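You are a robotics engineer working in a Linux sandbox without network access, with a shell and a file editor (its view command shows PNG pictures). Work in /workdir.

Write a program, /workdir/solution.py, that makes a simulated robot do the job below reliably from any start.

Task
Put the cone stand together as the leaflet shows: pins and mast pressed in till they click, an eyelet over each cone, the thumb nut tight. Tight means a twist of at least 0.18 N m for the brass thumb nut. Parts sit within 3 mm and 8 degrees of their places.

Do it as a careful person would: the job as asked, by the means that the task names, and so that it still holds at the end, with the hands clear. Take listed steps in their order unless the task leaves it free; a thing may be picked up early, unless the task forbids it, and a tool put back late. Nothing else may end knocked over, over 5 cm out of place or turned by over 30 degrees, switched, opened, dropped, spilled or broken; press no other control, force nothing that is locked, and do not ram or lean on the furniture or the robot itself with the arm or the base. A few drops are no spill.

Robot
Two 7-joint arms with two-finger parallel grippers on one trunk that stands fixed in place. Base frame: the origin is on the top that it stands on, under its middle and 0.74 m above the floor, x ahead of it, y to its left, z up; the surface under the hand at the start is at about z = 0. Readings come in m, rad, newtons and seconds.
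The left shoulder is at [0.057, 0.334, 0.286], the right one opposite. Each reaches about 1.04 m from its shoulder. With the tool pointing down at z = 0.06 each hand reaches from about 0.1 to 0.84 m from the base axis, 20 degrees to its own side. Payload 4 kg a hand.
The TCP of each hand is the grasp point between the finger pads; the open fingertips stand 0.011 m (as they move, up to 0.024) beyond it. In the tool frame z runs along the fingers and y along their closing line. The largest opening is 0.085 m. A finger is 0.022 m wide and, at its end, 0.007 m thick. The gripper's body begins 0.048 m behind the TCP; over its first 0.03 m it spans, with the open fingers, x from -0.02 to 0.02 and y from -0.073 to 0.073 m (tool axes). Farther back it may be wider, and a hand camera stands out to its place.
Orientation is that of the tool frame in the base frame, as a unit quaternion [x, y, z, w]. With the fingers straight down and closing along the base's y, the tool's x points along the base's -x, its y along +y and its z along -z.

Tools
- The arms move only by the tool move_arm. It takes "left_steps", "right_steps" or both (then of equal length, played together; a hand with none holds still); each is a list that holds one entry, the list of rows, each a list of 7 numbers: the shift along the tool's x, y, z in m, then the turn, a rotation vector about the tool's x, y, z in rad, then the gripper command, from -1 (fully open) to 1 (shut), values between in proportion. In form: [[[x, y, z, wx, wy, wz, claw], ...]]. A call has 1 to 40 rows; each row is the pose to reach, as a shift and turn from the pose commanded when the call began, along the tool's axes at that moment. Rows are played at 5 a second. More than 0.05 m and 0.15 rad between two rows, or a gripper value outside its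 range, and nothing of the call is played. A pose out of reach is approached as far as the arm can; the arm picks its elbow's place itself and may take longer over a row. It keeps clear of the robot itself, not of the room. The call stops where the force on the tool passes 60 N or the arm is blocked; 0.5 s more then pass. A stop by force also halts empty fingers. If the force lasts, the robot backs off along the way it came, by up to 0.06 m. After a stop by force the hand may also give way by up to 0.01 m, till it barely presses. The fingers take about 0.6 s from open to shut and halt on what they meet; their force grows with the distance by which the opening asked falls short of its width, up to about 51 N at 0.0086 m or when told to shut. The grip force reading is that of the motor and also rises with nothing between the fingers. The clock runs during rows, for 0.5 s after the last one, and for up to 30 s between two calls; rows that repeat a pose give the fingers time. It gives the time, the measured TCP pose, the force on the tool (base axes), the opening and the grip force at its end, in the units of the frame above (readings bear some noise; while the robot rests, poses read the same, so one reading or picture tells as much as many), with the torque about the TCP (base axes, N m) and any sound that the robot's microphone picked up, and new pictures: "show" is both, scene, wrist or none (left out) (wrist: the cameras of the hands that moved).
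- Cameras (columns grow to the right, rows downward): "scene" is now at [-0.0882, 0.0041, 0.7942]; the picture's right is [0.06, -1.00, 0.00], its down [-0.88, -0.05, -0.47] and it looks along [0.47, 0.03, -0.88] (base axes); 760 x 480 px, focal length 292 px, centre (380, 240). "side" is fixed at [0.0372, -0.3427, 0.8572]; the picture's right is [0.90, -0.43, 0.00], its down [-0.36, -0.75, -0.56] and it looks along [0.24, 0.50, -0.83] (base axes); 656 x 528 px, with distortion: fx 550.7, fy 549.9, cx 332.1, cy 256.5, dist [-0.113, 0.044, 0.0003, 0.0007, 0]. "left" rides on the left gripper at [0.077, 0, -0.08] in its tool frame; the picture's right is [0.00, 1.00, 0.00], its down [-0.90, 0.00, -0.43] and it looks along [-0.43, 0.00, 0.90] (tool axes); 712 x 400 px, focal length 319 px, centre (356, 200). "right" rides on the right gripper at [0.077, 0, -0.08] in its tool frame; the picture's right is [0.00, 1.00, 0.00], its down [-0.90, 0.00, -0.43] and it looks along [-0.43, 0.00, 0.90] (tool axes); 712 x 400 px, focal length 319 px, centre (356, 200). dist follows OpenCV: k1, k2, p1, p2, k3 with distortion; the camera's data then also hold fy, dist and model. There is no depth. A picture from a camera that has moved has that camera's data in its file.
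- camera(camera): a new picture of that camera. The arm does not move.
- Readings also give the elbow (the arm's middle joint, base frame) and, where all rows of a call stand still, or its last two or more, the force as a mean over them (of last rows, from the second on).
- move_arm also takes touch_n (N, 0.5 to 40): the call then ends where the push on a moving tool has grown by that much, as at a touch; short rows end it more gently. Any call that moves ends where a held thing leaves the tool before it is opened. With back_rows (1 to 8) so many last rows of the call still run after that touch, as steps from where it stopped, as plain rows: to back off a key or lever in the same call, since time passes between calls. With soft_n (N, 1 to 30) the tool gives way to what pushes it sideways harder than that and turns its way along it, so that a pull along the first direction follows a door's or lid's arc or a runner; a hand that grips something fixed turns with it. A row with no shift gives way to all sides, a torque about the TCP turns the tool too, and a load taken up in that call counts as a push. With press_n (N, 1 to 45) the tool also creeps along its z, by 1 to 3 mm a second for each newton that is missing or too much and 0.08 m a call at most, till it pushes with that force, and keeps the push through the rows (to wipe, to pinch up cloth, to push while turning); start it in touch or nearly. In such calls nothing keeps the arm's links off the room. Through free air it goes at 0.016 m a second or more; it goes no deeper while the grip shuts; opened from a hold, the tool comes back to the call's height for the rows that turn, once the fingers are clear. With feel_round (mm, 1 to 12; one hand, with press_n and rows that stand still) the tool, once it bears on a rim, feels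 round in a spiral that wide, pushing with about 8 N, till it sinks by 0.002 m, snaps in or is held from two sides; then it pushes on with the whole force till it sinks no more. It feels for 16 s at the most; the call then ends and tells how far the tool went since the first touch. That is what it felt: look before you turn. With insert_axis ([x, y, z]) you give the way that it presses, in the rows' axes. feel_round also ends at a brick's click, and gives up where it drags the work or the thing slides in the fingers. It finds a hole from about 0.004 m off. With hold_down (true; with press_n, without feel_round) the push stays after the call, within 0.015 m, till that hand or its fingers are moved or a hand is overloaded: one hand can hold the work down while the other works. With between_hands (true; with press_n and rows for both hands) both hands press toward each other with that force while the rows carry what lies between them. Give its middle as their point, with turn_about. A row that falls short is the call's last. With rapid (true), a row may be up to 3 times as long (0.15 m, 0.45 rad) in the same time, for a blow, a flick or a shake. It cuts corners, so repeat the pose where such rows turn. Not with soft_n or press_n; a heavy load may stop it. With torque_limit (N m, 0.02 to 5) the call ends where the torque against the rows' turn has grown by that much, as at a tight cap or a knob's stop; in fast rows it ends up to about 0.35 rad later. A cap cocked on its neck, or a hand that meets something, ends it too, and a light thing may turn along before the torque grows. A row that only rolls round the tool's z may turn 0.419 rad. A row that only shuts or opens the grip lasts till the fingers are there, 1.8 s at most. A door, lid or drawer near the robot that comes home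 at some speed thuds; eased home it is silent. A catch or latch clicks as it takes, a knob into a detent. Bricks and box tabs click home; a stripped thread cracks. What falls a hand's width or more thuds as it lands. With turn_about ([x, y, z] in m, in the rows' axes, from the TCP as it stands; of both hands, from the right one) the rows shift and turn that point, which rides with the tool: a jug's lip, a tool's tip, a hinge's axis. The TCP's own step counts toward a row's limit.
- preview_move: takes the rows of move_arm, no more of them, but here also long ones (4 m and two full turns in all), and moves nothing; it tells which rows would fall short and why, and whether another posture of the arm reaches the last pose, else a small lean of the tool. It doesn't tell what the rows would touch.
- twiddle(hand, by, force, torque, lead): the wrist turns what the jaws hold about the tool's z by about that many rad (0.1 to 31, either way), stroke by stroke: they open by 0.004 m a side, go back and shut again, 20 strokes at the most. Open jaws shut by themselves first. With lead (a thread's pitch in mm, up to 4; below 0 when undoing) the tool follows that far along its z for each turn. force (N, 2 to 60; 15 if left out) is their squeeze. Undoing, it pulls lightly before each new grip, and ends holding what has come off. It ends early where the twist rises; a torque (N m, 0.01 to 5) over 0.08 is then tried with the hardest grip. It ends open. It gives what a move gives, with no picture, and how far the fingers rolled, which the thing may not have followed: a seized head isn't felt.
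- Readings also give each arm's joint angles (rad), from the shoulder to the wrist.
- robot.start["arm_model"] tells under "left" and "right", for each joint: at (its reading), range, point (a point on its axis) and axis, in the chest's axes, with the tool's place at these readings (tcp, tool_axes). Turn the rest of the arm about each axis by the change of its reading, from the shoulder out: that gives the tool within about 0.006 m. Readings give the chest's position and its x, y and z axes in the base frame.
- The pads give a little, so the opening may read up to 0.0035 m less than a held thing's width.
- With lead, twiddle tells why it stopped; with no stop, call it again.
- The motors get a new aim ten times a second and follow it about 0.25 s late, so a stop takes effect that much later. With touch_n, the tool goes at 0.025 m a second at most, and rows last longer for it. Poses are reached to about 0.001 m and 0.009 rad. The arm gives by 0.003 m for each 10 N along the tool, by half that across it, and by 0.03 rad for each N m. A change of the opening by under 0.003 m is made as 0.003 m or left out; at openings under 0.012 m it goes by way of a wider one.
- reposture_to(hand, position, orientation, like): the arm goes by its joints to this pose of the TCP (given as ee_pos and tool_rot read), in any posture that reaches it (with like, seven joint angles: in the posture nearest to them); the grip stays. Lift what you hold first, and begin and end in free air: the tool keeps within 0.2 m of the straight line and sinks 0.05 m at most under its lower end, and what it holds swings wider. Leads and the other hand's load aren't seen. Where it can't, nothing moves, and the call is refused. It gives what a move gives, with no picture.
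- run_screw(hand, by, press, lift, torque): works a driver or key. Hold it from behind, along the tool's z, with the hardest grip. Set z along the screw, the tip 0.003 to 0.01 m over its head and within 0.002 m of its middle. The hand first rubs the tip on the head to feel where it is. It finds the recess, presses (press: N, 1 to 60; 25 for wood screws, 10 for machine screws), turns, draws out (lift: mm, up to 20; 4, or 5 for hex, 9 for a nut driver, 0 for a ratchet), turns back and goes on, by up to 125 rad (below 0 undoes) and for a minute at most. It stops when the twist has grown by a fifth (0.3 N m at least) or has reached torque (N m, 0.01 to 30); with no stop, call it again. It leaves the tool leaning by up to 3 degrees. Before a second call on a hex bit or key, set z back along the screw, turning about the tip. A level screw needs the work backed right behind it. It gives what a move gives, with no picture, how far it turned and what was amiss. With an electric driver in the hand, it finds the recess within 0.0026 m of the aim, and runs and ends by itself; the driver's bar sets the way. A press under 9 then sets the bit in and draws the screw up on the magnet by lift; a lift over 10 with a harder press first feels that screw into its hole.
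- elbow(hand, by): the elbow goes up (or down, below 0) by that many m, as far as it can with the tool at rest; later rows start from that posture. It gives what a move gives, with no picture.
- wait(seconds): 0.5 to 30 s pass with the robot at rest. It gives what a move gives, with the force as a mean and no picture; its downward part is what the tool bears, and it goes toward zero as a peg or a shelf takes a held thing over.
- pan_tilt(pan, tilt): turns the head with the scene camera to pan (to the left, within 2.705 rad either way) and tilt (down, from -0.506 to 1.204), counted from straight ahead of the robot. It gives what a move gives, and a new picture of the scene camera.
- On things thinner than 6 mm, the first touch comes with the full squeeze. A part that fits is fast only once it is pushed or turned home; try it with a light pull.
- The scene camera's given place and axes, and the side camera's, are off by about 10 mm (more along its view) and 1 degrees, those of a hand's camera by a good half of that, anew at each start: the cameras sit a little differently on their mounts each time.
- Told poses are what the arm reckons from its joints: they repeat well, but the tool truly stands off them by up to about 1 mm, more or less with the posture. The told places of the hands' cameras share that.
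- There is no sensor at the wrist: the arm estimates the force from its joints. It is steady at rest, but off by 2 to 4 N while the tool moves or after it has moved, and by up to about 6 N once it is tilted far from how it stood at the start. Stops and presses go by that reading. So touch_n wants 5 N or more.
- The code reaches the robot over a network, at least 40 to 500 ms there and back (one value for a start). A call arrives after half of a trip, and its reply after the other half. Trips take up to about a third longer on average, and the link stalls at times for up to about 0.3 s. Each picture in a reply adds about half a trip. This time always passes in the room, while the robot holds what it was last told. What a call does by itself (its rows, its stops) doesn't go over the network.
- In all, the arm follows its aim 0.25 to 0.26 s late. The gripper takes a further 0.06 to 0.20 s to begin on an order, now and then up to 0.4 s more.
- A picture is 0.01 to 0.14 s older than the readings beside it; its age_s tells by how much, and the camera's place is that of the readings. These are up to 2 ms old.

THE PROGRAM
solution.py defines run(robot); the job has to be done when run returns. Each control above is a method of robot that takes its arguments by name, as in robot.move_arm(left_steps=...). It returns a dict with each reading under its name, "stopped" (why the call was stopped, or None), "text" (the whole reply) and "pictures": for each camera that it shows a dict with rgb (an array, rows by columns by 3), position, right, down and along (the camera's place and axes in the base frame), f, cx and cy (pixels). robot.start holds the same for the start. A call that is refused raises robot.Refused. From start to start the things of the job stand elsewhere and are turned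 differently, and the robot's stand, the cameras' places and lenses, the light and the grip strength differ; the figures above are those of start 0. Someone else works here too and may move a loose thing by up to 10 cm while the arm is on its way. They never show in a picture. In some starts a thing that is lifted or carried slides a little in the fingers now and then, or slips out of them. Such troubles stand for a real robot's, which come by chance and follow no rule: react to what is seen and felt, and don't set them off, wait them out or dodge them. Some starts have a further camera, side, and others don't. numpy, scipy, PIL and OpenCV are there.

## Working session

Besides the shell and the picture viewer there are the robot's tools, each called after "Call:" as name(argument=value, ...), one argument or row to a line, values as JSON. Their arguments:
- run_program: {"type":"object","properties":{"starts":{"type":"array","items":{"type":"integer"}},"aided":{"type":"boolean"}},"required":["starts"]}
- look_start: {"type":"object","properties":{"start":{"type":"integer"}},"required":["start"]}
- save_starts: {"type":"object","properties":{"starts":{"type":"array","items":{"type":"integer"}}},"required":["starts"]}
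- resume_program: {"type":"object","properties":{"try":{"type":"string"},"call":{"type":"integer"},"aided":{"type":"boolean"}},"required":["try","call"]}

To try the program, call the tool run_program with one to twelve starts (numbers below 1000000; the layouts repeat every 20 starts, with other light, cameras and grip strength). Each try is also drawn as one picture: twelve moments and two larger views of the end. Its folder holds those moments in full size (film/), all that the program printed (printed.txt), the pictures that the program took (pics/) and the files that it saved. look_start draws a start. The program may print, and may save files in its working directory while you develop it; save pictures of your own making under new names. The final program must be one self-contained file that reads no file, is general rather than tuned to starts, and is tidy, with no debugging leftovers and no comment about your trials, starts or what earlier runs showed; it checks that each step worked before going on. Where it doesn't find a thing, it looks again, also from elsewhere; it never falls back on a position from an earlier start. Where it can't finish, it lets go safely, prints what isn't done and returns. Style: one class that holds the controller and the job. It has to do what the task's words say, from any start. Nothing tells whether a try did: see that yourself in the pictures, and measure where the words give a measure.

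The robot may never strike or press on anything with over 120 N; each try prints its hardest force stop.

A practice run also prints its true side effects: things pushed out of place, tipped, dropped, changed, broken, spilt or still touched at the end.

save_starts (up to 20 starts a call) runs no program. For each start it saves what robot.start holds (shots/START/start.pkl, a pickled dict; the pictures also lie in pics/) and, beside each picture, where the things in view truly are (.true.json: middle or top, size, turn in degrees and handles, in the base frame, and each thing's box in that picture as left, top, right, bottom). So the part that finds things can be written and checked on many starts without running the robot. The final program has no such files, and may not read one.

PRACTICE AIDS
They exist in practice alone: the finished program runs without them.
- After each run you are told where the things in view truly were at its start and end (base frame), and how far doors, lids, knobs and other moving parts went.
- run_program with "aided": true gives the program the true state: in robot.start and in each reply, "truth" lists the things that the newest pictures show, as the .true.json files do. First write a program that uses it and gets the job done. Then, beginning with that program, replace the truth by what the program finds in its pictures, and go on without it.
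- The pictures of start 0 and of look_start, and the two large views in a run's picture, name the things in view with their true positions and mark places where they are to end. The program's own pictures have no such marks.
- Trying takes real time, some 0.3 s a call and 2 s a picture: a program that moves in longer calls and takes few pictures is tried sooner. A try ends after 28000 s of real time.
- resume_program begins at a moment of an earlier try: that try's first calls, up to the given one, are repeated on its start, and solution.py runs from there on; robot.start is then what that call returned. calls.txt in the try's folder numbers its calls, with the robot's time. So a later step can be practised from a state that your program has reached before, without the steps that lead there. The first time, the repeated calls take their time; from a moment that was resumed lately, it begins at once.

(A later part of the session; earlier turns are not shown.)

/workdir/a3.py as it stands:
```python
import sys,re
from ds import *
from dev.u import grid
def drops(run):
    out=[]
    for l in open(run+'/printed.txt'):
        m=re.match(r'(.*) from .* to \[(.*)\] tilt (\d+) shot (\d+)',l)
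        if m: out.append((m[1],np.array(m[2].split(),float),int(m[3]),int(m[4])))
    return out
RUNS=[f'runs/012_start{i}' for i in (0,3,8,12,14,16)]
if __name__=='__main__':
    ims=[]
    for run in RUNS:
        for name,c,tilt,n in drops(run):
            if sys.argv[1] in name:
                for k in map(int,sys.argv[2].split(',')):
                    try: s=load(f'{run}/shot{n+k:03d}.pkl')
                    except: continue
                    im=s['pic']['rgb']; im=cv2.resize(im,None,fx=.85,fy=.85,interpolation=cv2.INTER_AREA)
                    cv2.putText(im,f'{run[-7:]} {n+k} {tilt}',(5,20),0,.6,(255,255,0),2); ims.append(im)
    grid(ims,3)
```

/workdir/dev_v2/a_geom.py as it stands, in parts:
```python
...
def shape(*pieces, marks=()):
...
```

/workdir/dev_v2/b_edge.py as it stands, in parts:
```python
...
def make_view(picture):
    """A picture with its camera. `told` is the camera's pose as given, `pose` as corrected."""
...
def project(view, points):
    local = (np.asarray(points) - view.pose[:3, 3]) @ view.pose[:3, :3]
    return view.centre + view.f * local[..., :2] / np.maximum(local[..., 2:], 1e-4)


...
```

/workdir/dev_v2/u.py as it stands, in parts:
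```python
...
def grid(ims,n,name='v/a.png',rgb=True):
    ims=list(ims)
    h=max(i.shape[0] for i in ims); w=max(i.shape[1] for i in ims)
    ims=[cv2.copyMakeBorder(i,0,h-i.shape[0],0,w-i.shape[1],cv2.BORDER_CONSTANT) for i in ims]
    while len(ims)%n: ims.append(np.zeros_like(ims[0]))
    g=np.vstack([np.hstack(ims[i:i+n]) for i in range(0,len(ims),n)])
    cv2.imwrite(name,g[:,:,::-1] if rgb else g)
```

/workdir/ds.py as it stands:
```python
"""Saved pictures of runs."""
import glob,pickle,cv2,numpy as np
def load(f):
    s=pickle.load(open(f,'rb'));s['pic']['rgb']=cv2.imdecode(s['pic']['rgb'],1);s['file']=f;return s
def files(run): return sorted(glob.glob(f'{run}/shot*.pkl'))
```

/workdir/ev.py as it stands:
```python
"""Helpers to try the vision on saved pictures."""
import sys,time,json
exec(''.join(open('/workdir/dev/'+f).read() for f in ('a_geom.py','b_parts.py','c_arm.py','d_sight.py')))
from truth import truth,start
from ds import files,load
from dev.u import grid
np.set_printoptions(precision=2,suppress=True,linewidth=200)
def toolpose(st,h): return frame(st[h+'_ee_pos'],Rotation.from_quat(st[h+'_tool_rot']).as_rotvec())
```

View /workdir/v/a.png

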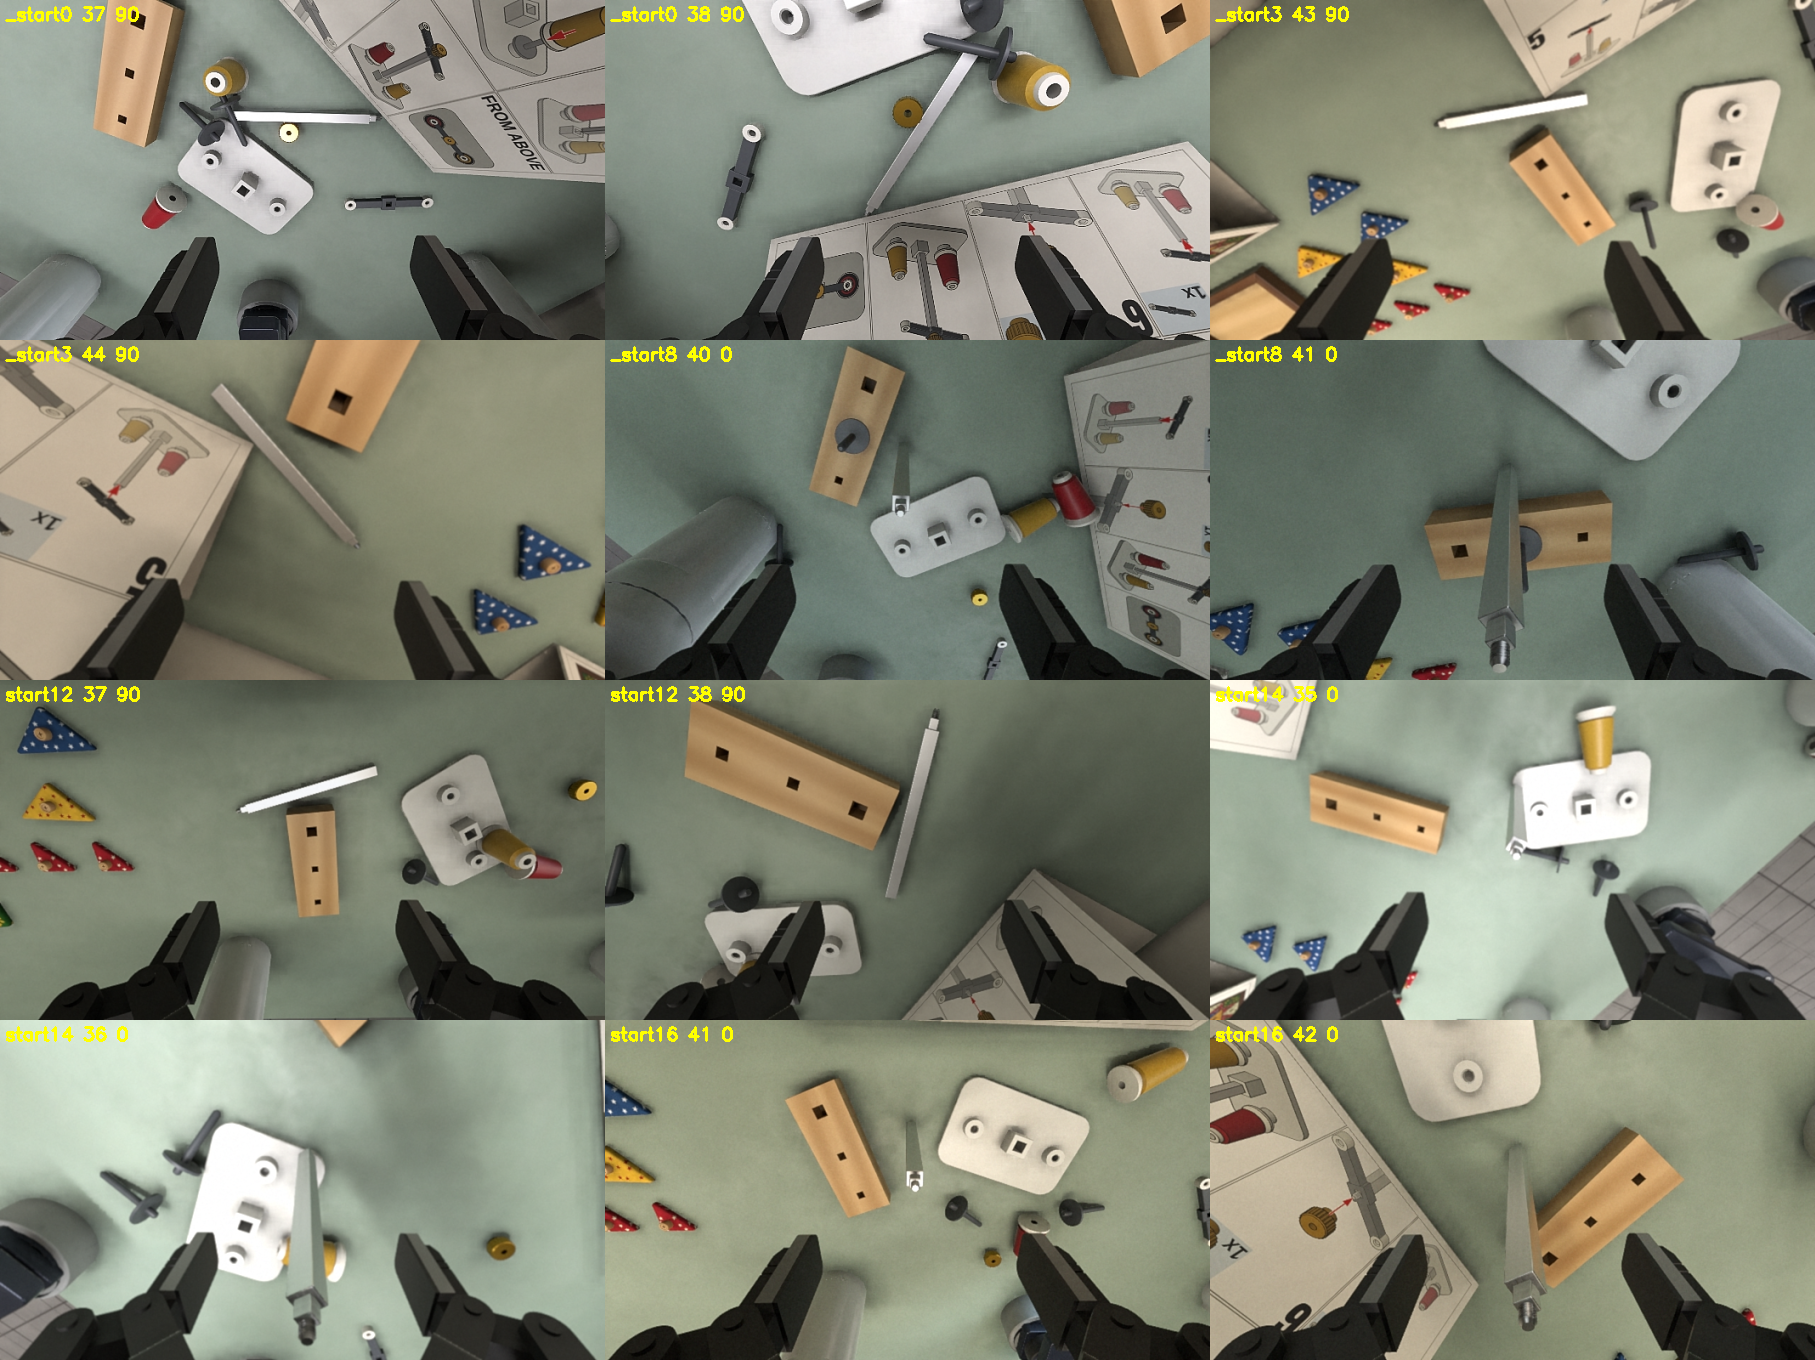

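```bash
cd /workdir && cat > a4.py <<'E'
exec(open('ev.py').read())
from a3 import drops,RUNS
ims=[]
for run in RUNS:
    for name,c,tilt,n in drops(run):
        if any(a in name for a in sys.argv[1].split(',')):
            for k in map(int,sys.argv[2].split(',')):
                try: s=load(f'{run}/shot{n+k:03d}.pkl')
                except: continue
                v=make_view(s['pic']); v.pose=v.told@s['mounts'].get(s['camera'],np.eye(4))
                u=project(v,c).astype(int); r=75 if s['camera']!='scene' else 50
                im=cv2.copyMakeBorder(s['pic']['rgb'],300,300,300,300,0)[u[1]+300-r:u[1]+300+r,u[0]+300-r:u[0]+300+r]
                if im.shape[:2]!=(2*r,2*r): continue
                im=cv2.resize(im,(200,200),interpolation=cv2.INTER_CUBIC)
                cv2.putText(im,f'{run[14:]} {n+k} {tilt}',(3,14),0,.45,(255,255,0),1); ims.append(im)
grid(ims,9)
E
python3 a4.py pin,nut 0,1,2 && cp v/a.png v/b.png && python3 a4.py cone,bar 0,1,2
```

```text
(no output)
```

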